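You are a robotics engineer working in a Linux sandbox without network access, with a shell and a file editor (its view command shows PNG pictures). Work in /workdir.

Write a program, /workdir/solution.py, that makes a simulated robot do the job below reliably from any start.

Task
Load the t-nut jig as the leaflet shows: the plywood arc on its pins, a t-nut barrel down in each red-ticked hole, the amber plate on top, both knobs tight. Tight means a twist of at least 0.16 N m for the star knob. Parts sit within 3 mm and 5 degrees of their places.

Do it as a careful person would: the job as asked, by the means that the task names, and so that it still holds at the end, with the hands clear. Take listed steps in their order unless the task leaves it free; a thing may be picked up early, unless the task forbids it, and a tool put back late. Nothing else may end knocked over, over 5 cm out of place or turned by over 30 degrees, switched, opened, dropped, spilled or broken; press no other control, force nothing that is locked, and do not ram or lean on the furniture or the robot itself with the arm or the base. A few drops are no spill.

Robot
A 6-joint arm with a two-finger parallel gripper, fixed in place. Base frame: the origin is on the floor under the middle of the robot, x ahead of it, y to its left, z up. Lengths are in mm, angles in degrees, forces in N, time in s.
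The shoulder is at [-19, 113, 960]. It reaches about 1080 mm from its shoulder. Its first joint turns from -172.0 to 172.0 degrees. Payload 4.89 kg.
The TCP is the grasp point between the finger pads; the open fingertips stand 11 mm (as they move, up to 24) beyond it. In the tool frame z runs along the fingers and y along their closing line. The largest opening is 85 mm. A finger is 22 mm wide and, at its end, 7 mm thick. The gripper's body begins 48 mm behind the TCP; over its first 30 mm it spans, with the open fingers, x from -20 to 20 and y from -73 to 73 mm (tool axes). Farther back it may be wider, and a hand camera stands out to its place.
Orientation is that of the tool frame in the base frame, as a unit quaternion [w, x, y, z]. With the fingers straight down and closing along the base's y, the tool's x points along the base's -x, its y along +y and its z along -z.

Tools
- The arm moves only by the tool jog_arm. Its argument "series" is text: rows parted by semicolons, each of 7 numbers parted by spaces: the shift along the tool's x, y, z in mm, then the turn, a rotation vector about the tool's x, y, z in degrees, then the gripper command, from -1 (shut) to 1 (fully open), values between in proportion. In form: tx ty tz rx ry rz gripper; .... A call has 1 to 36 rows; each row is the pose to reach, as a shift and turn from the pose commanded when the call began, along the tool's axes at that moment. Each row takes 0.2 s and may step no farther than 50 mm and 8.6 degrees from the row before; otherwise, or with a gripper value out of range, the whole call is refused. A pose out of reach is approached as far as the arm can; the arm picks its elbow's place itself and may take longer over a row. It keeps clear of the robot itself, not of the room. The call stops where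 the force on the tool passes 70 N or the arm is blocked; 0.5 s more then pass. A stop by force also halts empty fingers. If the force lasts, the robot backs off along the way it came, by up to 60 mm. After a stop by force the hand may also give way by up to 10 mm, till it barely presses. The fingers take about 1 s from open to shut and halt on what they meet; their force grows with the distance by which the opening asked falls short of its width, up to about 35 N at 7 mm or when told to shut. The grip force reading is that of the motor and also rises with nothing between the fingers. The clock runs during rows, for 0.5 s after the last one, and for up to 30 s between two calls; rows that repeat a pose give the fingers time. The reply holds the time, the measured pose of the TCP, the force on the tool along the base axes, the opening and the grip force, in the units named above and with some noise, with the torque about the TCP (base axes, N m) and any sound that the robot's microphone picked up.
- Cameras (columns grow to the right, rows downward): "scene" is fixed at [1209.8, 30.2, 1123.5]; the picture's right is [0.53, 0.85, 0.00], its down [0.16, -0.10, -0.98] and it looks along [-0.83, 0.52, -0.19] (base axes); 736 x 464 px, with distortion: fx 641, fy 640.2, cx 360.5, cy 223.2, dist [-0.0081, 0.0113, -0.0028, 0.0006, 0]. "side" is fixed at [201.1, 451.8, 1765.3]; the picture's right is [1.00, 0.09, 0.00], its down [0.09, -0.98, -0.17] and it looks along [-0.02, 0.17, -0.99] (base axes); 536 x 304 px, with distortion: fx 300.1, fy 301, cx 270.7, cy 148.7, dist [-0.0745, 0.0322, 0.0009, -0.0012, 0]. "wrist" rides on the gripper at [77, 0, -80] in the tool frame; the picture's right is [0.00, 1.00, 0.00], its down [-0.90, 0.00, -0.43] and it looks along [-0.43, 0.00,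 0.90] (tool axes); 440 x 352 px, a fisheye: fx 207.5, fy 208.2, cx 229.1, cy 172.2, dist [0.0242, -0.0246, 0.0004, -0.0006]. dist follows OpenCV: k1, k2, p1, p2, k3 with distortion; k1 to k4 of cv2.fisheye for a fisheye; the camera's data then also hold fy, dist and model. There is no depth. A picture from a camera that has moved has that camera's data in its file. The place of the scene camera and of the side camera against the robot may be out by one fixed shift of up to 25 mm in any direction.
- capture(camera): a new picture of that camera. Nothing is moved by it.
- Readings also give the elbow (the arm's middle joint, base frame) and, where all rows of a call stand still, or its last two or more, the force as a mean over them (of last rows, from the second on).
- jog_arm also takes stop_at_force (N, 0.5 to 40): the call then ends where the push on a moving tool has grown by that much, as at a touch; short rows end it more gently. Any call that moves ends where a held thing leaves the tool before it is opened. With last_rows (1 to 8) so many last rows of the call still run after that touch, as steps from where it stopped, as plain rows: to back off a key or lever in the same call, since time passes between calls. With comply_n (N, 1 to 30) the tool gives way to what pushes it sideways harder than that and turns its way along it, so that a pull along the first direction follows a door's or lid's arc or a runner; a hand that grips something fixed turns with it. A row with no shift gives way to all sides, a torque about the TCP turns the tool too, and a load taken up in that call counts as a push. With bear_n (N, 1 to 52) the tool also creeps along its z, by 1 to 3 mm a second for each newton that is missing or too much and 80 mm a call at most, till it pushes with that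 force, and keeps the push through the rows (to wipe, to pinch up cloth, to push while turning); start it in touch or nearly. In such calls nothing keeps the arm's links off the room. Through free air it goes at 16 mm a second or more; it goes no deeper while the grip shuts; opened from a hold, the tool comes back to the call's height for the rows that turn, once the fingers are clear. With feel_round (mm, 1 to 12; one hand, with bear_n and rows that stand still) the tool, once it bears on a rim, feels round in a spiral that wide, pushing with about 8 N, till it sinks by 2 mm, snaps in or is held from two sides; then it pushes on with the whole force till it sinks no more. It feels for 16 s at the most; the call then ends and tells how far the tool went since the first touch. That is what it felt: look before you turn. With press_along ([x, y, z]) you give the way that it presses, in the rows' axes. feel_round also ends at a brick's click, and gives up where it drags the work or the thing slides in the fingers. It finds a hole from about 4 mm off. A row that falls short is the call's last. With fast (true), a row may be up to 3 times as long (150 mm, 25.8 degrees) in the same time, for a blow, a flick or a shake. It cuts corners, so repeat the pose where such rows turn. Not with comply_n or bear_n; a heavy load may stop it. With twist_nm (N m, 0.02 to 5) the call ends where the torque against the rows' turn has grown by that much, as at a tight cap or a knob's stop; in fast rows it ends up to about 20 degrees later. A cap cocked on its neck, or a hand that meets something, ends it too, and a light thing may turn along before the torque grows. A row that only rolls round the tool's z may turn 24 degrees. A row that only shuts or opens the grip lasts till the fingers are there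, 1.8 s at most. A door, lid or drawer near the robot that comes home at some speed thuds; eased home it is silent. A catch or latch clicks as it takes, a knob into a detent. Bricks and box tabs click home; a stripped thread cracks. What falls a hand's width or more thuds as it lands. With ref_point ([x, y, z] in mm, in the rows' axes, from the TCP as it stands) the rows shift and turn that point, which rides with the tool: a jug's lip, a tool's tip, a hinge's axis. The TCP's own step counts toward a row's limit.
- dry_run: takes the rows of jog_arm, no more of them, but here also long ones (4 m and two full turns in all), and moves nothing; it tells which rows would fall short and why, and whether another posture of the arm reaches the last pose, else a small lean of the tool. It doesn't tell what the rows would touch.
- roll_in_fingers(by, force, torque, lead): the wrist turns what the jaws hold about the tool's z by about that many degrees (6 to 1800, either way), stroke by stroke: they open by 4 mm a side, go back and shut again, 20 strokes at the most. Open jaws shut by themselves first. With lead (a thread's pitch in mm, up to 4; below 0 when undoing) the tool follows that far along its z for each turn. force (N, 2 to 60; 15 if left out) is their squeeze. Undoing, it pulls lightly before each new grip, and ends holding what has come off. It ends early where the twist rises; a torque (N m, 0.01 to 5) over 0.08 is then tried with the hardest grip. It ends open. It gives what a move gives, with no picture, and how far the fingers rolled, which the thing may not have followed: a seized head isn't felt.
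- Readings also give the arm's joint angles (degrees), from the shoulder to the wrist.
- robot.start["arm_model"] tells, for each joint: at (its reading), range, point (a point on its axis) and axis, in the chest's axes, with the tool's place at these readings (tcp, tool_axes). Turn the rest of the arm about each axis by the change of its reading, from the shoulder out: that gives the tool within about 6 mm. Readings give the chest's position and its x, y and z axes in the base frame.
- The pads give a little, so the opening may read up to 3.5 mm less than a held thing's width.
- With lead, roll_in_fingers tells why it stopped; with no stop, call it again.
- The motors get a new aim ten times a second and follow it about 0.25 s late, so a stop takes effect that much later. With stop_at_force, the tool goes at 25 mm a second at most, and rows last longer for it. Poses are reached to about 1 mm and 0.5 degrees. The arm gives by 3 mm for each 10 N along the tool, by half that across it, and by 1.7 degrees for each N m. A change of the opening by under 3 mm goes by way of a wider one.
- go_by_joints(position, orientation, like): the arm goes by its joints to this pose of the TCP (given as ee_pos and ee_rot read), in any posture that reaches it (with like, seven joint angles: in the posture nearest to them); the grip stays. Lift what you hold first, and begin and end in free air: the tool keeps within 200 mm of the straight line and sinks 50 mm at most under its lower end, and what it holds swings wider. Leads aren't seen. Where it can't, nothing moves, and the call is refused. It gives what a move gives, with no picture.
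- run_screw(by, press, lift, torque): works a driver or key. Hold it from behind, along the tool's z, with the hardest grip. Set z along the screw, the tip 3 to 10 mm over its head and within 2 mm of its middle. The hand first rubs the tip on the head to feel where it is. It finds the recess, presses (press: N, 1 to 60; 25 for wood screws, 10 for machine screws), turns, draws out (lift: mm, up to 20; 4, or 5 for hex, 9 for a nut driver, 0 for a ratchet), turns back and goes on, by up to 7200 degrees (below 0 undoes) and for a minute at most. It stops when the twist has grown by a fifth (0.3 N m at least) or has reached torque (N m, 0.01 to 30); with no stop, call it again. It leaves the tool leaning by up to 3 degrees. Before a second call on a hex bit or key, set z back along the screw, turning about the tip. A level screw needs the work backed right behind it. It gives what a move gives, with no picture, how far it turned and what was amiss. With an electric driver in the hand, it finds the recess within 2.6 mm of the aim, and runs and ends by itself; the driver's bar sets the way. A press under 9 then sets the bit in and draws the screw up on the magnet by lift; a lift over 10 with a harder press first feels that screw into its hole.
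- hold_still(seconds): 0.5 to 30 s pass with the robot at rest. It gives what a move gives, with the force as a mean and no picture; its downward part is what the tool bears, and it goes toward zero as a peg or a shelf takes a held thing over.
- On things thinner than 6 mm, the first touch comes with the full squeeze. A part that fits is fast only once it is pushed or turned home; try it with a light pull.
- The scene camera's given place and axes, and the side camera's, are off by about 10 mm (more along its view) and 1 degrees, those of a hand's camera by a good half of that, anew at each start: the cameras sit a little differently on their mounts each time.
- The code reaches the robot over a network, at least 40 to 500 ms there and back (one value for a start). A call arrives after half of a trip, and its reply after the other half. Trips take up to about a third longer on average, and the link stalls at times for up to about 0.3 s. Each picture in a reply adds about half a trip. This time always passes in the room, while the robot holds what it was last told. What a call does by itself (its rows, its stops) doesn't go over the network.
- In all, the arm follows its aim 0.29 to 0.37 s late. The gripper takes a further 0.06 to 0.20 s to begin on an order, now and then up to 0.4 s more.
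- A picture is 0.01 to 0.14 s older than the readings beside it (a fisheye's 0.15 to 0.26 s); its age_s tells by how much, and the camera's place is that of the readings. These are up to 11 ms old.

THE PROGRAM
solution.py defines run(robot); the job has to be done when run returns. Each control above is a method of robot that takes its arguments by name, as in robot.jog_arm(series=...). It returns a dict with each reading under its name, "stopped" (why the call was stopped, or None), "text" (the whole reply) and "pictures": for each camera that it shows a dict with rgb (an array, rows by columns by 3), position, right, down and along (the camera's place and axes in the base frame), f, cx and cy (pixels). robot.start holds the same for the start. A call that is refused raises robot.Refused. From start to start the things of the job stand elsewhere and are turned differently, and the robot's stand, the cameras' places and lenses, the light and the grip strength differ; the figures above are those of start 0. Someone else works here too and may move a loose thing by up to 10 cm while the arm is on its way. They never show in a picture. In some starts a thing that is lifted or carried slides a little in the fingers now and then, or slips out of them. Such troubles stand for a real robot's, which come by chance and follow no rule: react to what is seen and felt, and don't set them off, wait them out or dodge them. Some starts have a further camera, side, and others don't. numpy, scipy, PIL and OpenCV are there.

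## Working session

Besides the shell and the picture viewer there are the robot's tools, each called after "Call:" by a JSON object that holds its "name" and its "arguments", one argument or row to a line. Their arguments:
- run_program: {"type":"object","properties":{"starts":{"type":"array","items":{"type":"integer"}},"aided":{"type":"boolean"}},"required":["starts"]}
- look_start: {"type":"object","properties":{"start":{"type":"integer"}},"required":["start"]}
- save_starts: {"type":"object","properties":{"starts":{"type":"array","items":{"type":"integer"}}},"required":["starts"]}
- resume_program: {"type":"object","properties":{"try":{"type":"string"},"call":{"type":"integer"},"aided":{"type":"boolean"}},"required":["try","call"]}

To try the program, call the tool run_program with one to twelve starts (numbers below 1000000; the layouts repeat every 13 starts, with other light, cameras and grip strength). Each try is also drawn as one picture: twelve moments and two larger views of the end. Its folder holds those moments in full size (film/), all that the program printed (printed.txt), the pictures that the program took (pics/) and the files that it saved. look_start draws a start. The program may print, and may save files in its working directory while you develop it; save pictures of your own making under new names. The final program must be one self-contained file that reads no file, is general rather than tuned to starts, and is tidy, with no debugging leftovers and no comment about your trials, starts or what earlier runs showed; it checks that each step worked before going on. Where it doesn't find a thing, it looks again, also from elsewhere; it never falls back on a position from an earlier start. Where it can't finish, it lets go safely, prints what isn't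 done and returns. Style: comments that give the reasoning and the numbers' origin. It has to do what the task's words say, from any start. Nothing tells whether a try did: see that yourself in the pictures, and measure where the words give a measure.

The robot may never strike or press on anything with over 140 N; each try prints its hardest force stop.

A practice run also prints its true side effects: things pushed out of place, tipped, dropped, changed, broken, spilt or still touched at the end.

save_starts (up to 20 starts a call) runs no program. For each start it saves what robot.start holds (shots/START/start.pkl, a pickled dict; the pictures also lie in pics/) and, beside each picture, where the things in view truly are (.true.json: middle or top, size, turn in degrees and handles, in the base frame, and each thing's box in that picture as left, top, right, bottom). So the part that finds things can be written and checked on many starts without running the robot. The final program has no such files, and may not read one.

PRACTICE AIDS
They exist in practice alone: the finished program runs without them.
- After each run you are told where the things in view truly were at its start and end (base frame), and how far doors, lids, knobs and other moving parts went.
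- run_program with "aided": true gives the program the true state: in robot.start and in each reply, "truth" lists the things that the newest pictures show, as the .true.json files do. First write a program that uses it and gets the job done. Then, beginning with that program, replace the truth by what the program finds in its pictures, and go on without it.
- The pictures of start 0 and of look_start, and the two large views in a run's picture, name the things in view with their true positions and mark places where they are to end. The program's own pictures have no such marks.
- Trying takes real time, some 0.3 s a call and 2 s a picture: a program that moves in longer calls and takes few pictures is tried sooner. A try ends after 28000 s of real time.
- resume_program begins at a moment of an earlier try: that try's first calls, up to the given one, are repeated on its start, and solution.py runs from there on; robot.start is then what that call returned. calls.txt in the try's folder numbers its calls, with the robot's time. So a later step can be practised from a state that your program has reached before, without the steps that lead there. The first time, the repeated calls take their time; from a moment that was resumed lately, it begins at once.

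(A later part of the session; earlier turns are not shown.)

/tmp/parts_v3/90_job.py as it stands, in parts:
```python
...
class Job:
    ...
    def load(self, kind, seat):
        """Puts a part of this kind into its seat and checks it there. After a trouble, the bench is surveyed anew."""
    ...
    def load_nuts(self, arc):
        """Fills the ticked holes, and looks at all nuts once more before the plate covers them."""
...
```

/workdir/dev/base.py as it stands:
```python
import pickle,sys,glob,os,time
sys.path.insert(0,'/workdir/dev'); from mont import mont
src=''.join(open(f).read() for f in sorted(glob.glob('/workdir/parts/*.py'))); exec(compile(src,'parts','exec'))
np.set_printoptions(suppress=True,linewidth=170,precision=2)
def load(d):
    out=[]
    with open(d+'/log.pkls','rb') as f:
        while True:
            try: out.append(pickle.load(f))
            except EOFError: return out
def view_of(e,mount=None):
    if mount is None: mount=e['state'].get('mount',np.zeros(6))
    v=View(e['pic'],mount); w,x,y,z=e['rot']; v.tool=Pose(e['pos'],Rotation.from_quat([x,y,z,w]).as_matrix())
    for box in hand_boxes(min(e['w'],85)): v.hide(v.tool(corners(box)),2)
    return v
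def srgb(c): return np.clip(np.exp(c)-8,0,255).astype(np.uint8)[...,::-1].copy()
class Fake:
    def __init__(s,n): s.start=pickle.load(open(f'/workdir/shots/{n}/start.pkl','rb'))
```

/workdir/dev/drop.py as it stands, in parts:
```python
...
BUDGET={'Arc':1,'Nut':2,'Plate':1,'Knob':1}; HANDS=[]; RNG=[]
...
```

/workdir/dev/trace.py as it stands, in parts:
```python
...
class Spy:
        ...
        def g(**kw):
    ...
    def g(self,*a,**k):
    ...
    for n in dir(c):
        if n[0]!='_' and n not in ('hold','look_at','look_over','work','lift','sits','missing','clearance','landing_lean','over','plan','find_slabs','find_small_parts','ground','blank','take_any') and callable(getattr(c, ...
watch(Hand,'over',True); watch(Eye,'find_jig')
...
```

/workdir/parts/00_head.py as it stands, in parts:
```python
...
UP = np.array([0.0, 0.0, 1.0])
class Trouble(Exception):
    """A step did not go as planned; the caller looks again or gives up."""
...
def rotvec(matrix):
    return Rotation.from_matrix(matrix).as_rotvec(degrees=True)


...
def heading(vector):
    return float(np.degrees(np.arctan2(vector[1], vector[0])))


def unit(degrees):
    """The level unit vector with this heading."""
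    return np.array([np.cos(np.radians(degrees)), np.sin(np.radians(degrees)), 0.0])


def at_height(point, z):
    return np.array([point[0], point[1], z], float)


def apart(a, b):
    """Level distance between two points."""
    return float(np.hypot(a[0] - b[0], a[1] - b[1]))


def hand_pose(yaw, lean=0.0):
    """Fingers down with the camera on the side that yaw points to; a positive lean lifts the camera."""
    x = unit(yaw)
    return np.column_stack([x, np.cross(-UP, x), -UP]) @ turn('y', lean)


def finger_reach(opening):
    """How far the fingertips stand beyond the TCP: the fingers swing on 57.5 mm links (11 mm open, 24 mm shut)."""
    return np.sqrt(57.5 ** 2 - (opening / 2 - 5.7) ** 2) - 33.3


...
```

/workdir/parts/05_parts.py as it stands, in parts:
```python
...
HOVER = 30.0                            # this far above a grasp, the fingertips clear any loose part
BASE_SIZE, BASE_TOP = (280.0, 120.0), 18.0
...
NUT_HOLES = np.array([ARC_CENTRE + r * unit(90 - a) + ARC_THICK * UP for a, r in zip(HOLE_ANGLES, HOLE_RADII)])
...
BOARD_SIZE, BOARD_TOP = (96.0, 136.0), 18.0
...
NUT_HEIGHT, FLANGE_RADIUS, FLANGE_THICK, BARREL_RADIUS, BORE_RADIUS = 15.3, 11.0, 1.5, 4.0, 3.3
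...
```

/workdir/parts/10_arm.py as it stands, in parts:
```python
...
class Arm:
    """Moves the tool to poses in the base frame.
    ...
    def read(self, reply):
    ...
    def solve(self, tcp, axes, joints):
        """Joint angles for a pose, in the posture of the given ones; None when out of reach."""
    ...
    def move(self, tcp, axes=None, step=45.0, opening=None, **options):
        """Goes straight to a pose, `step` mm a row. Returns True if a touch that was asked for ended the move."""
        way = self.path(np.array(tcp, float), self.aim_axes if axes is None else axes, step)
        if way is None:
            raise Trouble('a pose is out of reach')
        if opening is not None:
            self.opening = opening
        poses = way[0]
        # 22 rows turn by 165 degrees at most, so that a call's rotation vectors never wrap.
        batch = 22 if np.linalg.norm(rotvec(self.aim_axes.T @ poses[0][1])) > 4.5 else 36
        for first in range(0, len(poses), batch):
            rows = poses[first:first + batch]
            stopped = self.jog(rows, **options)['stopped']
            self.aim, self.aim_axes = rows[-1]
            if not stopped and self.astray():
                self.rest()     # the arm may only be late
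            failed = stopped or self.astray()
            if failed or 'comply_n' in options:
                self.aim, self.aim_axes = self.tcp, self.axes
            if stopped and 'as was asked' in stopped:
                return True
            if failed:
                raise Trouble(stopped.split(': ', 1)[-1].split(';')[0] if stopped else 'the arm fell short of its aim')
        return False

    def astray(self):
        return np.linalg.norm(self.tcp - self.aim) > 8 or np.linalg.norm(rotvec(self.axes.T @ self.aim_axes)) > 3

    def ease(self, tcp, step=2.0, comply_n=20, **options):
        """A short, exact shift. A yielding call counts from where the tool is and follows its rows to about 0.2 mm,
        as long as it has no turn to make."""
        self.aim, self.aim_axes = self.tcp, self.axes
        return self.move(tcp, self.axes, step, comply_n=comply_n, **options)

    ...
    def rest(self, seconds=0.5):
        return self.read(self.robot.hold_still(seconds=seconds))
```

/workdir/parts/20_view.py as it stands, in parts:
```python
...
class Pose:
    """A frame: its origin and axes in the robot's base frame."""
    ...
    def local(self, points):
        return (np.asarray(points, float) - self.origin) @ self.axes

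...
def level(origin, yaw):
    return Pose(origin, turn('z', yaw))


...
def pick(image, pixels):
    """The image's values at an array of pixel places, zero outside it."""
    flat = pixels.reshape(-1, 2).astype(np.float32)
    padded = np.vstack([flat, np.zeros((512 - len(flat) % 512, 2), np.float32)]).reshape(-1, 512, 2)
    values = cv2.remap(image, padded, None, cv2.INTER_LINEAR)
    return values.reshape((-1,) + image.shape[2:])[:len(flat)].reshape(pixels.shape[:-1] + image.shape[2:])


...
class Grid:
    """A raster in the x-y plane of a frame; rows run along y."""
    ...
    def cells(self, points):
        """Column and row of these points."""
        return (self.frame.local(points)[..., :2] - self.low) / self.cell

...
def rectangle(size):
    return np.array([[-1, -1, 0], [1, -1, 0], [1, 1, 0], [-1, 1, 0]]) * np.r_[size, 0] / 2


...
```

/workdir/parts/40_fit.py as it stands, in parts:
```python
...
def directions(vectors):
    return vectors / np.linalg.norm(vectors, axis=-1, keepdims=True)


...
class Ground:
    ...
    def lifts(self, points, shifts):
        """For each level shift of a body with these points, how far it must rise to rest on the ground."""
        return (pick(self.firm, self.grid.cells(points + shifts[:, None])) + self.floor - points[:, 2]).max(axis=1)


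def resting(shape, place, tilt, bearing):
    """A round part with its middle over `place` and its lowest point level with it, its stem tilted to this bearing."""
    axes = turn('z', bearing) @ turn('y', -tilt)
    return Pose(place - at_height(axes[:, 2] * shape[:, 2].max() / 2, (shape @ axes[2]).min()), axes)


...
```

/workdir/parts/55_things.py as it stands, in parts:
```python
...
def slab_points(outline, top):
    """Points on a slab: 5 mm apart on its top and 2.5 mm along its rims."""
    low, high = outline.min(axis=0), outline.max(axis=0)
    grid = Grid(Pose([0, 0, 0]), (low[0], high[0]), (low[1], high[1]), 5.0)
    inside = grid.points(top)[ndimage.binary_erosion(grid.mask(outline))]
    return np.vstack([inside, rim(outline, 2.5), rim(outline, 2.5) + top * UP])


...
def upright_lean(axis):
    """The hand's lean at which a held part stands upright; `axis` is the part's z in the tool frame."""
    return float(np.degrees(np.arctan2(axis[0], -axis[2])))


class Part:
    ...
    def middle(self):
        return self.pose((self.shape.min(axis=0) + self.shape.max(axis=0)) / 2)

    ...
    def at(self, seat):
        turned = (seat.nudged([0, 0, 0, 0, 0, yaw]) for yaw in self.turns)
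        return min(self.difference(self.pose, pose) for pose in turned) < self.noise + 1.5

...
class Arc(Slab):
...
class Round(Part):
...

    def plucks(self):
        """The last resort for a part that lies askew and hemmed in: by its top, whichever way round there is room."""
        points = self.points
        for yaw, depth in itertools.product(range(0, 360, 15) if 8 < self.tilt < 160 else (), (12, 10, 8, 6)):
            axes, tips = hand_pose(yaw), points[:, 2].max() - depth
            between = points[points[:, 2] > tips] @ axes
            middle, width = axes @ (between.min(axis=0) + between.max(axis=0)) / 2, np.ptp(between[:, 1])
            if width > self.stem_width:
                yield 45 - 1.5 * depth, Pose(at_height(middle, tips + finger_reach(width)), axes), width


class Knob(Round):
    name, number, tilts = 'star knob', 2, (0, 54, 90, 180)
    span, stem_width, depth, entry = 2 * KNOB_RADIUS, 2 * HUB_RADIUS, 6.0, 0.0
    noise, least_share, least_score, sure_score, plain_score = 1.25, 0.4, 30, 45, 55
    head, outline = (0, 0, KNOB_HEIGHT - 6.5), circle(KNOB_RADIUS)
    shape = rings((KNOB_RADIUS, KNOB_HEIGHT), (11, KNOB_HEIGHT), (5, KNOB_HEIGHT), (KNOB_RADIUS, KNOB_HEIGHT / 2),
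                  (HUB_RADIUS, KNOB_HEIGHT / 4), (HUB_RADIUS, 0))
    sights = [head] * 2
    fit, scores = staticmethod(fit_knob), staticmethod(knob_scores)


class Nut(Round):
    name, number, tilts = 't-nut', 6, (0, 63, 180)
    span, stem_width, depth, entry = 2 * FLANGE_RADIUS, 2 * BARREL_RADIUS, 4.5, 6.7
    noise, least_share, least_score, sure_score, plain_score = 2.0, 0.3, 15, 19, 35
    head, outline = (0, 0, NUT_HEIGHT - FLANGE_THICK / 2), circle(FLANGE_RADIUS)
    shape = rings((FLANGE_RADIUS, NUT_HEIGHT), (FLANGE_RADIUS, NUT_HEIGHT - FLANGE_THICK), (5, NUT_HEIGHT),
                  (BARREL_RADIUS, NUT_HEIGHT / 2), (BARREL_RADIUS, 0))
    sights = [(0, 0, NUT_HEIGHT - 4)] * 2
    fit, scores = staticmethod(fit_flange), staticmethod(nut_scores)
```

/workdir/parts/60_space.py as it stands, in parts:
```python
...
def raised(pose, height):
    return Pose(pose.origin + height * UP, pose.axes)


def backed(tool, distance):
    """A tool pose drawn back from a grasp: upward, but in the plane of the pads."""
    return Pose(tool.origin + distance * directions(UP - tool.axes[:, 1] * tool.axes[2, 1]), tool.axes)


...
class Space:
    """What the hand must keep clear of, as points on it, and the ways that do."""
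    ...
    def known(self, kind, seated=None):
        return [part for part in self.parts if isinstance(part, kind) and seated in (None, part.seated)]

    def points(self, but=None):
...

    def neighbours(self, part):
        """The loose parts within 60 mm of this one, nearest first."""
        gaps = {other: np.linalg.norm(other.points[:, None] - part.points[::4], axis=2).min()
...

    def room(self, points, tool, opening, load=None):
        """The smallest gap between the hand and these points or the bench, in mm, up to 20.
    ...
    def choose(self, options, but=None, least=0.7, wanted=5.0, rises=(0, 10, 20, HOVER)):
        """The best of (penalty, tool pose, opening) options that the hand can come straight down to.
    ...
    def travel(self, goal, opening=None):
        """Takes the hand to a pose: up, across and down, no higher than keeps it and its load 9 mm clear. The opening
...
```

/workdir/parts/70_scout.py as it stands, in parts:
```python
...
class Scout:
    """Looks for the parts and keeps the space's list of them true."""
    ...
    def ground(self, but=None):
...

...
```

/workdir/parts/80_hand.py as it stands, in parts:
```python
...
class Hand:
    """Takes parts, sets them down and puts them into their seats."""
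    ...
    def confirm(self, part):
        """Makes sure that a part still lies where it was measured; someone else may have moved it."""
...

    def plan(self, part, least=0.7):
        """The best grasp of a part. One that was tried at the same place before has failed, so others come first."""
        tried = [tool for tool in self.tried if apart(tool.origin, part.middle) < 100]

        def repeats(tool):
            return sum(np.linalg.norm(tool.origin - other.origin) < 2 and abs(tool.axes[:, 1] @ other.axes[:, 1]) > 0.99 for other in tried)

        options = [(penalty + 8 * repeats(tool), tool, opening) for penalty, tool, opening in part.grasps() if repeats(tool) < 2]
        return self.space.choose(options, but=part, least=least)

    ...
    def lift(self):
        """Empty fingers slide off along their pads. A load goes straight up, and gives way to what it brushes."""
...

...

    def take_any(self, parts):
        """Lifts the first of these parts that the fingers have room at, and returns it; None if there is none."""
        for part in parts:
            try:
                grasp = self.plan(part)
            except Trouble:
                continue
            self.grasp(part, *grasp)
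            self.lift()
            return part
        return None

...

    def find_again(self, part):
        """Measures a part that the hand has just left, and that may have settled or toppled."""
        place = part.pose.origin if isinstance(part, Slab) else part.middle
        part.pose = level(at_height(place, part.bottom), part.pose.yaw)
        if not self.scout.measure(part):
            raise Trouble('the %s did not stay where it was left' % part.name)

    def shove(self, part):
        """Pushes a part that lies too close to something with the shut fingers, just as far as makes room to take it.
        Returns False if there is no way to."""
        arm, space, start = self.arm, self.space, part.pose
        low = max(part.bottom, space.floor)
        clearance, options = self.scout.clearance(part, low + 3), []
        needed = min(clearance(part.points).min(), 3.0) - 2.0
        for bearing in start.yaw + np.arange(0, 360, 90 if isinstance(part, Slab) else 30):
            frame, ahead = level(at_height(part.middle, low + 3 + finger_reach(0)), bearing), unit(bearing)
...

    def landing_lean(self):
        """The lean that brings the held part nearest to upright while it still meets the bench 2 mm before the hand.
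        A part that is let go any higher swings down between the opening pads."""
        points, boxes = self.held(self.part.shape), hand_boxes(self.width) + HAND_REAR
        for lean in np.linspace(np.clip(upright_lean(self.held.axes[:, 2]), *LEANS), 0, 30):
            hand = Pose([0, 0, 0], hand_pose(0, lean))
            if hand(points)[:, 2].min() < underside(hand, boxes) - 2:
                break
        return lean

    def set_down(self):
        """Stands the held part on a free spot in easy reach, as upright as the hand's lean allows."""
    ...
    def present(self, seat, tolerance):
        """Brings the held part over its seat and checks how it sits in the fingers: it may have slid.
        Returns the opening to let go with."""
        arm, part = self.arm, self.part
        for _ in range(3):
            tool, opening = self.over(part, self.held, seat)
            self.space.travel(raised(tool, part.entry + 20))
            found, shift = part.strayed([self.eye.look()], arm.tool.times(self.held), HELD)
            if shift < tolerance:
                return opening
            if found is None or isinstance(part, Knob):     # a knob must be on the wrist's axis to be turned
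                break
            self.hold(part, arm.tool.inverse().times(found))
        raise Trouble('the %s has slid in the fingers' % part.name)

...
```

View /workdir/v/a.png

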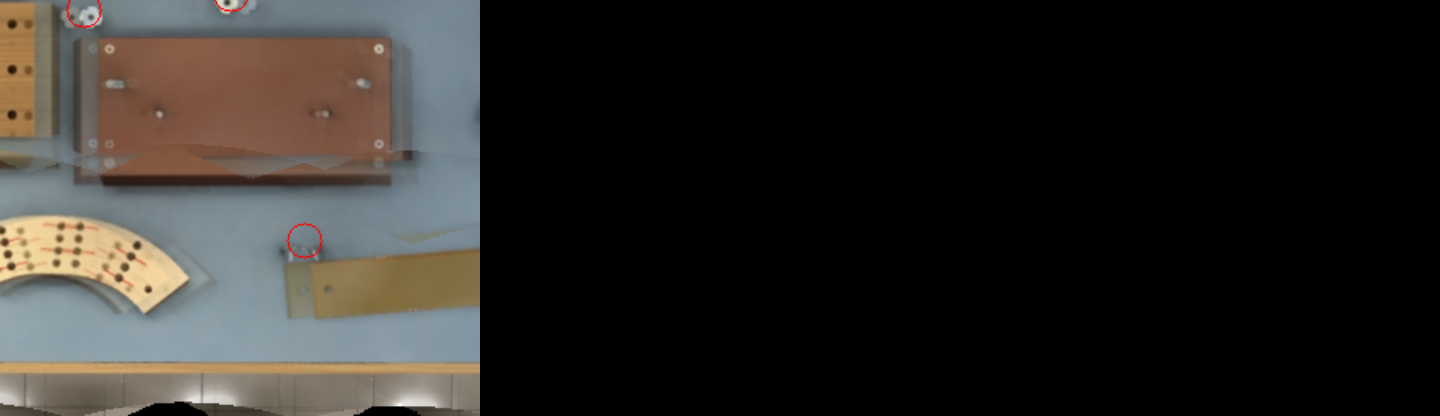

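```bash
cd /workdir && cp -r parts /tmp/parts_v4 && ls shots | tr '\n' ' '; cat dev/drop.py; cat > dev/g1.py <<'EOF'
# planner coverage for a nut that has fallen on the jig
exec(open('/workdir/dev/base.py').read())
from scipy.spatial import cKDTree
rng=np.random.default_rng(int(sys.argv[1])); N=int(sys.argv[2])
arm=Arm(Fake(0)); jig=level([150.2,760.7,740],0)
arm.joints=arm.solve(np.array([150,640,940.]),hand_pose(-90),arm.joints); arm.tcp=arm.aim=np.array([150,640,940.]); arm.axes=arm.aim_axes=hand_pose(-90)
class E: pass
eye=E(); eye.arm=arm
def scene(k):
    space=Space(arm,jig); scout=Scout(eye,jig,space); hand=Hand(arm,scout)
    scout.grid=Grid(jig,(-420,600),(-330,300),1.5); scout.open_bench=(scout.grid.y>-250)&(scout.grid.y<130)
    scout.board=jig(rectangle(BOARD_SIZE)+[-235,27,BOARD_TOP]); space.others=level(jig([-235,27,0]),0)(slab_points(rectangle(BOARD_SIZE),BOARD_TOP))
    arc=Arc(Pose(jig(BASE_TOP*UP),jig.axes)); arc.seated=True; space.parts.append(arc)
    for h in [0,2,5,7,8,10][:k]:
        n=Nut(Pose(arc.pose(NUT_HOLES[h]-Nut.entry*UP),jig.axes)); n.seated=True; space.parts.append(n)
    return space,scout,hand
def main():
  res=[]
  while len(res)<N:
    k=rng.integers(0,6); space,scout,hand=scene(k); g=scout.ground(); g.firm=g.heights
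    place=jig([rng.uniform(-150,150),rng.uniform(-75,75),0]); lean=rng.random()<0.5
    tilt=rng.choice([30,45,85,110,127,150]) if lean else rng.choice([0,63,63,180])
    pose=resting(Nut.shape,place,tilt,rng.uniform(0,360)); pose=raised(pose,g.lifts(pose(Nut.shape),np.zeros((1,3)))[0])
    P=pose(Nut.shape); nut=Nut(pose); gap=P[:,2]-740-pick(g.heights,g.grid.cells(P))
    if min(cKDTree(p).query(P)[0].min() for p in space.posts)<3: continue
    low=P[gap<1.5]
    # supported: the middle lies over the contacts' hull, roughly
    if len(low)<2: continue
    d=low[:,:2]-nut.middle[:2]; a=np.sort(np.arctan2(d[:,1],d[:,0])); 
    if np.diff(np.r_[a,a[0]+2*np.pi]).max()>np.pi+0.7: continue
    if lean and np.ptp(low[:,2])<4: continue
    if not lean and cKDTree(space.points()[space.points()[:,2]>nut.bottom+3]).query(P)[0].min()>10 if (space.points()[:,2]>nut.bottom+3).any() else True: continue
    space.parts.append(nut); t=time.time()
    try:
        tool,op=hand.plan(nut); r=min(space.room(space.points(nut),backed(tool,z),op) for z in (0,10,20))
    except Trouble: r=-1
    sh=None
    if r<1.5:
        class Stop(Exception): pass
        def stop(*a): raise Stop
        space.travel=stop
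        try: sh=hand.shove(nut)
        except Stop: sh=True
    res.append((r,sh))
    if r<1.5: print(k,np.round(jig.local(nut.middle)),tilt,round(heading(pose.axes[:,2])),'room %.1f'%r,'shove',sh,'%.1fs'%(time.time()-t))
  r=np.array([x[0] for x in res]); print('none',(r<0).mean(),'<1.5',(r<1.5).mean(),'<3',(r<3).mean(),'stuck',np.mean([x[0]<0 and not x[1] for x in res]))
main()
EOF
time python3 dev/g1.py 0 60
```

```text
0 1 10 1000 1001 1002 11 12 13 14 15 16 17 18 19 2 20 21 22 23 24 25 3 4 5 50003 50004 6 7 700005 700006 8 9 
# ---- dev only: opens the fingers in mid-carry, to practise the recoveries
BUDGET={'Arc':1,'Nut':2,'Plate':1,'Knob':1}; HANDS=[]; RNG=[]
_hi=Hand.__init__
def _init(self,*a): _hi(self,*a); HANDS.append(self); RNG.append(np.random.default_rng(int(abs(self.eye.mount[0])*1e6)))
Hand.__init__=_init
_jog=Arm.jog
def _dropjog(self,poses,**o):
    h=HANDS[0] if HANDS else None
    if h and h.part and 'present' in TAG and not o and len(poses)>=4:
        k=type(h.part).__name__; rng=RNG[0]
        if BUDGET[k]>0 and rng.random()<(0.35 if k=='Nut' else 0.7):
            BUDGET[k]-=1; n=len(poses); j=int(min(n-1,n*rng.random()**0.6))
            rows=[np.r_[self.aim_axes.T@(t-self.aim),rotvec(self.aim_axes.T@a),-1 if i<j else min(1,(h.width+14)/42.5-1)] for i,(t,a) in enumerate(poses)]
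            tr('DROP',k,j,n)
            self.read(self.robot.jog_arm(series='; '.join(' '.join('%.3f'%v for v in r) for r in rows+rows[-1:]*2)))
            r=self.read(self.robot.jog_arm(series='0 0 0 0 0 0 -1; 0 0 0 0 0 0 -1')); r['stopped']='stopped in row 1: dev drop; x'; return r
    return _jog(self,poses,**o)
Arm.jog=_dropjog
1 [-80.  45.  25.] 63 -84 room 0.9 shove False 1.8s
4 [-91.  71.   7.] 63 11 room 1.0 shove False 2.1s
2 [-95.  71.   7.] 63 166 room 1.3 shove False 1.4s
3 [ -9. -26.  25.] 63 124 room -1.0 shove False 2.5s
5 [-104.   74.    7.] 63 -76 room -1.0 shove False 2.0s
5 [21.  1. 41.] 63 -152 room 1.1 shove True 3.2s
1 [-48.  49.  28.] 85 161 room 0.8 shove False 1.7s
2 [-103.   74.    7.] 63 -58 room -1.0 shove False 1.8s
5 [ 40. -74.   7.] 63 166 room 1.5 shove False 1.6s
0 [-99. -39.  25.] 63 37 room -1.0 shove False 1.8s
1 [-85.  32.  27.] 30 177 room 0.7 shove False 2.2s
5 [-114.   33.   25.] 63 -19 room 1.2 shove False 2.0s
2 [ 46. -29.  27.] 0 0 room 0.7 shove False 10.8s
0 [-29.  59.  25.] 63 -148 room 0.9 shove False 1.9s
0 [29. 51. 27.] 0 0 room 0.9 shove False 11.3s
2 [ 63. -74.  13.] 127 140 room -1.0 shove False 2.0s
2 [106.  36.  25.] 63 -57 room 0.9 shove False 1.7s
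none 0.08333333333333333 <1.5 0.2833333333333333 <3 0.4166666666666667 stuck 0.08333333333333333
real	1m59.596s
user	1m47.911s
sys	0m10.221s
```

```bash
cd /workdir && python3 - <<'EOF'
import re
p='parts/55_things.py'; s=open(p).read()
a=s.index('    def plucks(self):'); b=s.index('class Knob(Round):')
s=s[:a]+'''    def plucks(self):
        """The last resort for a part that is hemmed in: the pads' end or corner pinches whatever it can get at. The
        farther the pads reach past what they meet first, and the more squarely opposite they meet it, the better."""
        for yaw, lean in itertools.product(range(0, 360, 15), (0, 30)):
            axes = hand_pose(yaw, lean)
            points = (self.points - self.middle) @ axes
            for aside, past in itertools.product(range(-15, 16, 5), range(-6, 7, 3)):
                inside = np.minimum(11 - np.abs(points[:, 0] - aside), past - points[:, 2])
                met, bites = points[inside > 0], inside[inside > 0]
                if len(met) < 2 or np.ptp(met[:, 1]) < self.stem_width - 1:
                    continue
                sides = [np.abs(met[:, 1] - end) < 0.7 for end in (met[:, 1].min(), met[:, 1].max())]
                bite = min(bites[side].max() for side in sides)
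                left, right = (met[side].mean(axis=0) for side in sides)
                if bite > 2:
                    middle, skew = (left[1] + right[1]) / 2, np.linalg.norm((left - right)[[0, 2]])
                    tcp = self.middle + axes @ [aside, middle, past - finger_reach(np.ptp(met[:, 1]))]
                    width = 2 * np.abs(points[points[:, 2] < past + 3, 1] - middle).max()
                    yield 34 - 2 * min(bite, 6) + skew + lean / 15, Pose(tcp, axes), width


'''+s[b:]
s=s.replace('''                  (BARREL_RADIUS, NUT_HEIGHT / 2), (BARREL_RADIUS, 0))''','''                  *((BARREL_RADIUS, z) for z in (0, 2.5, 5, 7.5)))''')
open(p,'w').write(s)
EOF
time python3 dev/g1.py 0 60
```

```text
5 [21.  1. 41.] 63 -152 room 1.1 shove True 11.7s
1 [-48.  49.  28.] 85 161 room -1.0 shove False 5.3s
1 [-85.  32.  27.] 30 177 room 1.5 shove False 4.6s
2 [ 46. -29.  27.] 0 0 room 0.7 shove False 10.8s
0 [29. 51. 27.] 0 0 room 0.9 shove False 8.7s
none 0.016666666666666666 <1.5 0.08333333333333333 <3 0.3333333333333333 stuck 0.016666666666666666
real	2m17.027s
user	2m12.240s
sys	0m3.981s
```

```bash
cd /workdir && python3 - <<'EOF'
p='parts/80_hand.py'; s=open(p).read()
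a=s.index('    def shove(self, part):'); b=s.index('    def landing_lean(self):')
s=s[:a]+'''    def pushers(self, part, bearing):
        """Poses of the shut hand 4 mm short of pushing a part this way, as options to choose from. Low down, in the
        middle and with the fingers' backs, it pushes straightest."""
        points, ahead = part.points, unit(bearing)
        heights = max(part.bottom, self.space.floor) + 3, points[:, 2].max() - 4
        for yaw, aside, high in itertools.product((0, 90, 180, 270), (0, -8, 8), (0, 1)):
            place = at_height(part.middle + aside * unit(bearing + 90), heights[high] + finger_reach(0))
            start = Pose(place - ahead * (((place - points) @ ahead).max() + 21), hand_pose(bearing + yaw))
            gap = self.space.room(points, start, 0.0)
            yield 2 * (yaw % 180 == 0) + abs(aside) / 2 + 4 * high, Pose(start.origin + (gap - 4) * ahead, start.axes), 0.0

    def shove(self, part):
        """Pushes a part that lies too close to something with the shut fingers, just as far as makes room to take it.
        Returns False if there is no way to."""
        arm, space, start = self.arm, self.space, part.pose
        clearance, options = self.scout.clearance(part, max(part.bottom, space.floor) + 3), []
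        needed = min(clearance(part.points).min(), 3.0) - 2.0
        for bearing in (start.yaw + np.arange(0, 360, 90) if isinstance(part, Slab) else range(0, 360, 15)):
            ahead = unit(bearing)
            with contextlib.suppress(Trouble):
                tool, _ = space.choose(self.pushers(part, bearing), least=1.5, wanted=3.5)
                for distance in range(15, min([option[0] for option in options], default=165), 15):
                    end = Pose(tool.origin + (distance + 4) * ahead, tool.axes)
                    part.pose = Pose(start.origin + distance * ahead, start.axes)
                    if clearance(part.points).min() < needed:
                        break
                    space.choose([(0, end, 0.0)], but=part, least=1.5)
                    with contextlib.suppress(Trouble):
                        self.plan(part, least=4.5)
                        options.append((distance, tool, end, part.pose))
                        break
            part.pose = start
        if not options:
            return False
        _, tool, end, goal = options[-1]
        space.travel(raised(tool, HOVER), 0.0)
        self.confirm(part)
        if arm.ease(tool.origin, step=3.0, stop_at_force=6) or arm.ease(end.origin, step=4.0, stop_at_force=12):
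            raise Trouble('the %s does not slide' % part.name)
        arm.ease(arm.tcp + 3 * directions(tool.origin - end.origin))
        self.lift()
        part.pose = goal
        self.find_again(part)
        return True

'''+s[b:]
open(p,'w').write(s)
EOF
time python3 dev/g1.py 0 60 & python3 dev/g1.py 1 80 > /tmp/o1; wait; cat /tmp/o1
```

```text
5 [21.  1. 41.] 63 -152 room 1.1 shove True 5.1s
1 [-48.  49.  28.] 85 161 room -1.0 shove True 21.6s
1 [-85.  32.  27.] 30 177 room 1.5 shove True 9.8s
2 [ 46. -29.  27.] 0 0 room 0.7 shove False 14.8s
0 [29. 51. 27.] 0 0 room 0.9 shove True 21.8s
none 0.016666666666666666 <1.5 0.08333333333333333 <3 0.3333333333333333 stuck 0.0
4 [121.  32.  26.] 180 79 room 1.4 shove True 3.2s
3 [-40.  55.  25.] 63 47 room 1.1 shove True 7.6s
3 [19. 36. 40.] 63 -95 room 0.9 shove True 1.8s
4 [-137.   20.   26.] 180 -115 room 1.0 shove True 2.1s
2 [-18. -27.  25.] 63 -16 room 1.1 shove True 33.5s
3 [37. 49. 27.] 0 0 room 1.0 shove True 62.2s
1 [69. 41. 27.] 0 0 room 1.4 shove True 24.6s
1 [-150.  -12.    7.] 63 -161 room 1.2 shove True 5.0s
none 0.0 <1.5 0.1 <3 0.275 stuck 0.0
real	2m54.405s
user	2m46.247s
sys	0m5.069s
```

```bash
cd /workdir && python3 - <<'EOF'
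p='parts/80_hand.py'; s=open(p).read()
old=s[s.index("            start = Pose(place - ahead * (((place"):s.index("            gap = self.space.room(points, start, 0.0)")]
s=s.replace(old,'''            lane = level(place, bearing).local(points)
            start = Pose(place + (lane[np.abs(lane[:, 1]) < 17, 0].min() - 21) * ahead, hand_pose(bearing + yaw))
''')
a=s.index('    def take_any(self, parts):'); b=s.index('    def find_again(self, part):')
s=s[:a]+'''    def take_any(self, parts, wary):
        """Lifts the first of these parts that the fingers have room at, and returns it; None if there is none.
        A wary hand wants more room where it has tried in vain before."""
        for part in parts:
            again = any(np.linalg.norm((part.points - tool.origin)[:, :2], axis=1).min() < 20 for tool in self.tried)
            try:
                grasp = self.plan(part, 2.5 if wary and again else 0.7)
            except Trouble:
                continue
            self.grasp(part, *grasp)
            self.lift()
            return part
        return None

    def squarely_held(self):
        """Whether the part stands upright in an upright hand. A knob must also be on the wrist's axis to be turned."""
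        centred = not isinstance(self.part, Knob) or abs(self.held(Knob.head)[0]) < 2
        return centred and not self.part.askew and abs(upright_lean(self.held.axes[:, 2])) < 5

    def fetch(self, kind):
        """Ends with a part of this kind squarely held. One that is hemmed in is pushed free, or else its nearest loose
        neighbour is moved away."""
        space = self.space

        def order(part):        # what lies on the jig is in the way, and goes first
            return 10 * part.tilt + apart(part.middle, self.arm.chest) - 3000 * (part.bottom > space.floor + 6)

        for _ in range(8):
            loose = sorted(space.known(kind, seated=False), key=order)
            if not loose:
                raise Trouble('no %s was found' % kind.name)
            part = self.take_any(loose, wary=True)
            if part and self.squarely_held():
                return
            if part is None and self.shove(loose[0]):
                continue
            part = part or self.take_any(loose + space.neighbours(loose[0]), wary=False)
            if part is None:
                raise Trouble('the fingers find no room at the %s' % kind.name)
            self.set_down()
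            self.find_again(part)
        raise Trouble('the %s cannot be taken upright' % kind.name)

'''+s[b:]
s=s.replace("def plan(self, part, least=0.7):","def plan(self, part, least):")
s=s.replace("self.plan(part, least=4.5)","self.plan(part, 4.5)")
s=s.replace("if found is None or isinstance(part, Knob):     # a knob must be on the wrist's axis to be turned","if found is None or isinstance(part, Knob):     # a knob that has slid cannot be turned about its axis")
open(p,'w').write(s)

p='parts/10_arm.py'; s=open(p).read()
s=s.replace('''            if not stopped and self.astray():
                self.rest()     # the arm may only be late
            failed = stopped or self.astray()
            if failed or 'comply_n' in options:''','''            if not stopped and self.astray(yielding):
                self.rest()     # the arm may only be late
            failed = stopped or self.astray(yielding)
            if failed or yielding:''')
s=s.replace("        poses = way[0]\n","        poses, yielding = way[0], 'comply_n' in options\n")
s=s.replace('''    def astray(self):
        return np.linalg.norm(self.tcp - self.aim) > 8 or np.linalg.norm(rotvec(self.axes.T @ self.aim_axes)) > 3
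''','''    def astray(self, yielding):
        """Whether the tool is far off its aim. A yielding tool may be turned by the part that it guides."""
        turned = np.linalg.norm(rotvec(self.axes.T @ self.aim_axes))
        return np.linalg.norm(self.tcp - self.aim) > 8 or turned > (8 if yielding else 3)
''')
open(p,'w').write(s)
EOF
sed -i "s/hand.plan(nut)/hand.plan(nut,0.7)/" dev/g1.py
sed -i "s/'blank','take_any'/'blank','take_any','pushers','squarely_held'/" dev/trace.py
cat > dev/dropnut.py <<'EOF'
BUDGET.update(Arc=0,Nut=5,Plate=0,Knob=0); PNUT[0]=0.6
def _work(self):
    jig=self.jig; self.load_nuts(self.load(Arc, Pose(jig(BASE_TOP * UP), jig.axes))); print('nuts done; drops',5-BUDGET['Nut'])
Job.work=_work
EOF
sed -i "s/HANDS=\[\]; RNG=\[\]/HANDS=[]; RNG=[]; PNUT=[0.35]/; s/(0.35 if k=='Nut' else 0.7)/(PNUT[0] if k=='Nut' else 0.7)/; s/rng.random()\*\*0.6/rng.random()**0.45/" dev/drop.py
timeout 100 python3 dev/g1.py 0 25; sh dev/build.sh dev/drop.py dev/dropnut.py
```

```text
5 [21.  1. 41.] 63 -152 room 1.1 shove True 6.6s
1 [-48.  49.  28.] 85 161 room -1.0 shove True 26.6s
none 0.04 <1.5 0.08 <3 0.32 stuck 0.0
1978 solution.py
```

Call:
{"name": "run_program", "arguments": {
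  "starts": [42,44,45,46,47,50,51,54],
  "aided": true
}}

```text
start 42: the program ran to its end; ended at 1125 s after 664 calls; force stops 0; side effects: none; picture: runs/019_start42/film.png
truly, at the start (base frame, mm): drilled plywood arc middle [648.0, 226.0, 747.0], turned -95.0 degrees; long t-nut middle [724.0, 225.0, 748.0], turned -151.0 degrees; long t-nut middle [576.0, 162.0, 748.0], turned -12.0 degrees; long t-nut middle [982.0, 316.0, 748.0], turned 12.0 degrees; long t-nut middle [598.0, 75.0, 748.0], turned -39.0 degrees; long t-nut middle [836.0, 385.0, 748.0], turned 14.0 degrees; long t-nut middle [682.0, 140.0, 748.0], turned -37.0 degrees; amber pressure plate middle [687.0, -155.0, 745.0], turned -66.0 degrees; star knob middle [888.0, -185.0, 753.0], turned -1.0 degrees; star knob middle [830.0, -237.0, 753.0], turned 140.0 degrees
truly, at the end (base frame, mm): drilled plywood arc middle [814.0, 50.0, 765.0], turned -90.0 degrees; long t-nut middle [849.0, 50.0, 774.0], turned -167.0 degrees; long t-nut middle [801.0, 96.0, 774.0], turned -27.0 degrees; long t-nut middle [825.0, -5.0, 774.0], turned -17.0 degrees; long t-nut middle [825.0, 106.0, 774.0], turned -23.0 degrees; long t-nut middle [802.0, 5.0, 774.0], turned -18.0 degrees; long t-nut middle [823.0, 50.0, 774.0], turned -51.0 degrees; amber pressure plate middle [687.0, -155.0, 745.0], turned -66.0 degrees; star knob middle [888.0, -185.0, 753.0], turned -1.0 degrees; star knob middle [830.0, -237.0, 753.0], turned 140.0 degrees; t-nut board middle [838.0, 285.0, 749.0], turned -90.0 degrees; leaflet middle [1069.0, 58.0, 873.0], turned -98.0 degrees
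Looking again: dev drop.
Looking again: dev drop.
Looking again: dev drop.
nuts done; drops 3
real 1429 sim 1125 pics 188

start 44: the program ran to its end; ended at 1690 s after 1002 calls; force stops 0; side effects: none; picture: runs/019_start44/film.png
truly, at the start (base frame, mm): drilled plywood arc middle [598.0, -584.0, 747.0], turned 169.0 degrees; long t-nut middle [506.0, -683.0, 748.0], turned 164.0 degrees; long t-nut middle [574.0, -531.0, 748.0], turned 167.0 degrees; long t-nut middle [721.0, -688.0, 748.0], turned 95.0 degrees; long t-nut middle [554.0, -708.0, 748.0], turned 106.0 degrees; long t-nut middle [687.0, -638.0, 748.0], turned 162.0 degrees; long t-nut middle [418.0, -574.0, 748.0], turned 34.0 degrees; amber pressure plate middle [189.0, -593.0, 745.0], turned 1.0 degrees; star knob middle [79.0, -785.0, 753.0], turned -13.0 degrees; star knob middle [378.0, -653.0, 753.0], turned -146.0 degrees
truly, at the end (base frame, mm): drilled plywood arc middle [400.0, -764.0, 765.0], turned 180.0 degrees; long t-nut middle [455.0, -775.0, 774.0], turned -165.0 degrees; long t-nut middle [445.0, -752.0, 774.0], turned 151.0 degrees; long t-nut middle [355.0, -752.0, 774.0], turned 22.0 degrees; long t-nut middle [400.0, -774.0, 774.0], turned 29.0 degrees; long t-nut middle [400.0, -799.0, 774.0], turned 134.0 degrees; long t-nut middle [345.0, -775.0, 774.0], turned -30.0 degrees; amber pressure plate middle [189.0, -593.0, 745.0], turned 1.0 degrees; star knob middle [79.0, -785.0, 753.0], turned -13.0 degrees; star knob middle [378.0, -652.0, 753.0], turned -146.0 degrees; t-nut board middle [635.0, -788.0, 749.0], turned 180.0 degrees; leaflet middle [268.0, -996.0, 873.0], turned 178.0 degrees
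Looking again: dev drop.
Looking again: dev drop.
Looking again: dev drop.
Looking again: dev drop.
Looking again: dev drop.
nuts done; drops 5
real 1936 sim 1690 pics 276

start 45: the program ran to its end; ended at 2002 s after 1125 calls; force stops 0; side effects: none; picture: runs/019_start45/film.png
truly, at the start (base frame, mm): drilled plywood arc middle [232.0, 613.0, 747.0], turned 2.0 degrees; long t-nut middle [340.0, 525.0, 748.0], turned 139.0 degrees; long t-nut middle [315.0, 850.0, 748.0], turned -44.0 degrees; long t-nut middle [15.0, 716.0, 748.0], turned -146.0 degrees; long t-nut middle [454.0, 657.0, 748.0], turned 161.0 degrees; long t-nut middle [137.0, 664.0, 748.0], turned 176.0 degrees; long t-nut middle [219.0, 556.0, 748.0], turned 17.0 degrees; amber pressure plate middle [555.0, 590.0, 745.0], turned 1.0 degrees; star knob middle [549.0, 789.0, 753.0], turned -81.0 degrees; star knob middle [454.0, 870.0, 753.0], turned -95.0 degrees
truly, at the end (base frame, mm): drilled plywood arc middle [350.0, 764.0, 765.0], turned 0.0 degrees; long t-nut middle [395.0, 752.0, 774.0], turned -143.0 degrees; long t-nut middle [405.0, 775.0, 774.0], turned 127.0 degrees; long t-nut middle [350.0, 799.0, 774.0], turned -141.0 degrees; long t-nut middle [349.0, 774.0, 774.0], turned 164.0 degrees; long t-nut middle [295.0, 775.0, 774.0], turned -153.0 degrees; long t-nut middle [304.0, 752.0, 774.0], turned 15.0 degrees; amber pressure plate middle [555.0, 590.0, 745.0], turned 1.0 degrees; star knob middle [549.0, 789.0, 753.0], turned -81.0 degrees; star knob middle [454.0, 870.0, 753.0], turned -95.0 degrees; t-nut board middle [115.0, 788.0, 749.0], turned 0.0 degrees; leaflet middle [399.0, 1059.0, 873.0], turned -6.0 degrees
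Looking again: dev drop.
Looking again: dev drop.
Looking again: dev drop.
Looking again: dev drop.
Looking again: dev drop.
nuts done; drops 5
real 2187 sim 2002 pics 311

start 46: the program ran to its end; ended at 469 s after 289 calls; force stops 0; side effects: none; picture: runs/019_start46/film.png
truly, at the start (base frame, mm): drilled plywood arc middle [128.0, 599.0, 747.0], turned -13.0 degrees; long t-nut middle [-88.0, 884.0, 748.0], turned 17.0 degrees; long t-nut middle [134.0, 846.0, 748.0], turned -88.0 degrees; long t-nut middle [-142.0, 699.0, 748.0], turned 132.0 degrees; long t-nut middle [213.0, 874.0, 748.0], turned 40.0 degrees; long t-nut middle [97.0, 666.0, 748.0], turned -140.0 degrees; long t-nut middle [345.0, 687.0, 748.0], turned -137.0 degrees; amber pressure plate middle [451.0, 648.0, 745.0], turned 179.0 degrees; star knob middle [439.0, 838.0, 753.0], turned -29.0 degrees; star knob middle [502.0, 770.0, 753.0], turned 122.0 degrees
truly, at the end (base frame, mm): drilled plywood arc middle [200.0, 764.0, 765.0], turned 0.0 degrees; long t-nut middle [246.0, 752.0, 774.0], turned 2.0 degrees; long t-nut middle [200.0, 799.0, 774.0], turned -88.0 degrees; long t-nut middle [145.0, 775.0, 774.0], turned 133.0 degrees; long t-nut middle [255.0, 775.0, 774.0], turned 39.0 degrees; long t-nut middle [155.0, 752.0, 774.0], turned -140.0 degrees; long t-nut middle [200.0, 774.0, 774.0], turned -150.0 degrees; amber pressure plate middle [451.0, 647.0, 745.0], turned 179.0 degrees; star knob middle [439.0, 838.0, 753.0], turned -29.0 degrees; star knob middle [502.0, 770.0, 753.0], turned 122.0 degrees; t-nut board middle [-35.0, 788.0, 749.0], turned 0.0 degrees; leaflet middle [217.0, 1012.0, 873.0], turned 0.0 degrees
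nuts done; drops 0
real 699 sim 469 pics 80

start 47: the program ran to its end; ended at 2356 s after 1198 calls; force stops 0; side effects: none; picture: runs/019_start47/film.png
truly, at the start (base frame, mm): drilled plywood arc middle [423.0, 357.0, 747.0], turned -48.0 degrees; long t-nut middle [588.0, 612.0, 748.0], turned -115.0 degrees; long t-nut middle [470.0, 577.0, 748.0], turned -59.0 degrees; long t-nut middle [457.0, 206.0, 748.0], turned -82.0 degrees; long t-nut middle [549.0, 204.0, 748.0], turned 171.0 degrees; long t-nut middle [436.0, 459.0, 748.0], turned 100.0 degrees; long t-nut middle [418.0, 564.0, 748.0], turned 147.0 degrees; amber pressure plate middle [750.0, 84.0, 745.0], turned 162.0 degrees; star knob middle [874.0, 236.0, 753.0], turned -56.0 degrees; star knob middle [830.0, 307.0, 753.0], turned 126.0 degrees
truly, at the end (base frame, mm): drilled plywood arc middle [681.0, 328.0, 765.0], turned -45.0 degrees; long t-nut middle [705.0, 288.0, 774.0], turned -115.0 degrees; long t-nut middle [706.0, 353.0, 774.0], turned -75.0 degrees; long t-nut middle [640.0, 352.0, 774.0], turned -110.0 degrees; long t-nut middle [729.0, 297.0, 774.0], turned 71.0 degrees; long t-nut middle [651.0, 375.0, 774.0], turned 127.0 degrees; long t-nut middle [688.0, 335.0, 774.0], turned 118.0 degrees; amber pressure plate middle [750.0, 84.0, 745.0], turned 162.0 degrees; star knob middle [874.0, 236.0, 753.0], turned -56.0 degrees; star knob middle [830.0, 307.0, 753.0], turned 126.0 degrees; t-nut board middle [532.0, 511.0, 749.0], turned -45.0 degrees; leaflet middle [834.0, 495.0, 873.0], turned -44.0 degrees
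Looking again: dev drop.
Looking again: dev drop.
Looking again: the hand has no room or no reach there.
Looking again: dev drop.
Looking again: dev drop.
Looking again: the held thing left the tool.
Looking again: dev drop.
nuts done; drops 5
real 2347 sim 2356 pics 324

start 50: the program ran to its end; ended at 2351 s after 1201 calls; force stops 0; side effects: none; picture: runs/019_start50/film.png
truly, at the start (base frame, mm): drilled plywood arc middle [373.0, 450.0, 747.0], turned -84.0 degrees; long t-nut middle [493.0, 345.0, 748.0], turned 24.0 degrees; long t-nut middle [821.0, 413.0, 748.0], turned 81.0 degrees; long t-nut middle [640.0, 577.0, 748.0], turned 136.0 degrees; long t-nut middle [496.0, 441.0, 748.0], turned 7.0 degrees; long t-nut middle [547.0, 307.0, 748.0], turned 59.0 degrees; long t-nut middle [425.0, 599.0, 748.0], turned 94.0 degrees; amber pressure plate middle [681.0, 260.0, 745.0], turned -41.0 degrees; star knob middle [843.0, 218.0, 753.0], turned 127.0 degrees; star knob middle [930.0, 276.0, 753.0], turned -178.0 degrees
truly, at the end (base frame, mm): drilled plywood arc middle [681.0, 399.0, 765.0], turned -45.0 degrees; long t-nut middle [641.0, 422.0, 774.0], turned 24.0 degrees; long t-nut middle [706.0, 424.0, 774.0], turned 81.0 degrees; long t-nut middle [688.0, 406.0, 774.0], turned 169.0 degrees; long t-nut middle [705.0, 358.0, 774.0], turned 179.0 degrees; long t-nut middle [650.0, 446.0, 774.0], turned 88.0 degrees; long t-nut middle [728.0, 368.0, 774.0], turned -21.0 degrees; amber pressure plate middle [681.0, 260.0, 745.0], turned -41.0 degrees; star knob middle [843.0, 218.0, 753.0], turned 127.0 degrees; star knob middle [930.0, 276.0, 753.0], turned -178.0 degrees; t-nut board middle [532.0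, 582.0, 749.0], turned -45.0 degrees; leaflet middle [852.0, 571.0, 873.0], turned -45.0 degrees
Looking again: dev drop.
Looking again: dev drop.
Looking again: dev drop.
Looking again: dev drop.
nuts done; drops 4
real 2491 sim 2351 pics 334

start 51: the program ran to its end; ended at 1758 s after 894 calls; force stops 0; side effects: none; picture: runs/019_start51/film.png
truly, at the start (base frame, mm): drilled plywood arc middle [190.0, 614.0, 747.0], turned 0.0 degrees; long t-nut middle [201.0, 674.0, 748.0], turned -15.0 degrees; long t-nut middle [253.0, 537.0, 748.0], turned -5.0 degrees; long t-nut middle [276.0, 843.0, 748.0], turned -44.0 degrees; long t-nut middle [187.0, 818.0, 748.0], turned 175.0 degrees; long t-nut middle [15.0, 890.0, 748.0], turned 141.0 degrees; long t-nut middle [72.0, 917.0, 748.0], turned 117.0 degrees; amber pressure plate middle [467.0, 612.0, 745.0], turned -170.0 degrees; star knob middle [622.0, 787.0, 753.0], turned -54.0 degrees; star knob middle [570.0, 716.0, 753.0], turned -117.0 degrees; padauk wedge middle [-355.0, 743.0, 752.0], turned 0.0 degrees
truly, at the end (base frame, mm): drilled plywood arc middle [350.0, 764.0, 765.0], turned 0.0 degrees; long t-nut middle [406.0, 776.0, 774.0], turned 107.0 degrees; long t-nut middle [304.0, 753.0, 774.0], turned -4.0 degrees; long t-nut middle [350.0, 774.0, 774.0], turned -73.0 degrees; long t-nut middle [295.0, 775.0, 774.0], turned -78.0 degrees; long t-nut middle [350.0, 799.0, 774.0], turned 126.0 degrees; long t-nut middle [396.0, 752.0, 774.0], turned 87.0 degrees; amber pressure plate middle [467.0, 612.0, 745.0], turned -170.0 degrees; star knob middle [622.0, 787.0, 753.0], turned -54.0 degrees; star knob middle [568.0, 770.0, 753.0], turned -119.0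 degrees; t-nut board middle [115.0, 788.0, 749.0], turned 0.0 degrees; leaflet middle [364.0, 1006.0, 873.0], turned 9.0 degrees
Looking again: dev drop.
Looking again: dev drop.
Looking again: dev drop.
Looking again: dev drop.
Looking again: dev drop.
nuts done; drops 5
real 1910 sim 1758 pics 252

start 54: the program ran to its end; ended at 2753 s after 1351 calls; force stops 0; side effects: none; picture: runs/019_start54/film.png
truly, at the start (base frame, mm): drilled plywood arc middle [128.0, 680.0, 747.0], turned 1.0 degrees; long t-nut middle [341.0, 636.0, 748.0], turned -61.0 degrees; long t-nut middle [15.0, 844.0, 748.0], turned -176.0 degrees; long t-nut middle [180.0, 578.0, 748.0], turned -98.0 degrees; long t-nut middle [316.0, 564.0, 748.0], turned 176.0 degrees; long t-nut middle [247.0, 886.0, 748.0], turned 160.0 degrees; long t-nut middle [352.0, 720.0, 748.0], turned 42.0 degrees; amber pressure plate middle [562.0, 628.0, 745.0], turned 4.0 degrees; star knob middle [571.0, 843.0, 753.0], turned -9.0 degrees; star knob middle [615.0, 771.0, 753.0], turned 103.0 degrees; t-nut board middle [115.0, 838.0, 749.0], turned 0.0 degrees
truly, at the end (base frame, mm): drilled plywood arc middle [350.0, 814.0, 765.0], turned 0.0 degrees; long t-nut middle [304.0, 802.0, 774.0], turned -45.0 degrees; long t-nut middle [349.0, 824.0, 774.0], turned 154.0 degrees; long t-nut middle [405.0, 825.0, 774.0], turned 19.0 degrees; long t-nut middle [395.0, 802.0, 774.0], turned -22.0 degrees; long t-nut middle [349.0, 850.0, 774.0], turned 144.0 degrees; long t-nut middle [294.0, 825.0, 774.0], turned 44.0 degrees; amber pressure plate middle [562.0, 628.0, 745.0], turned 4.0 degrees; star knob middle [571.0, 843.0, 753.0], turned -9.0 degrees; star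 knob middle [615.0, 771.0, 753.0], turned 103.0 degrees; t-nut board middle [115.0, 838.0, 749.0], turned 0.0 degrees; leaflet middle [436.0, 1056.0, 873.0], turned -3.0 degrees
Looking again: dev drop.
Looking again: dev drop.
nuts done; drops 2
real 2896 sim 2753 pics 396
```

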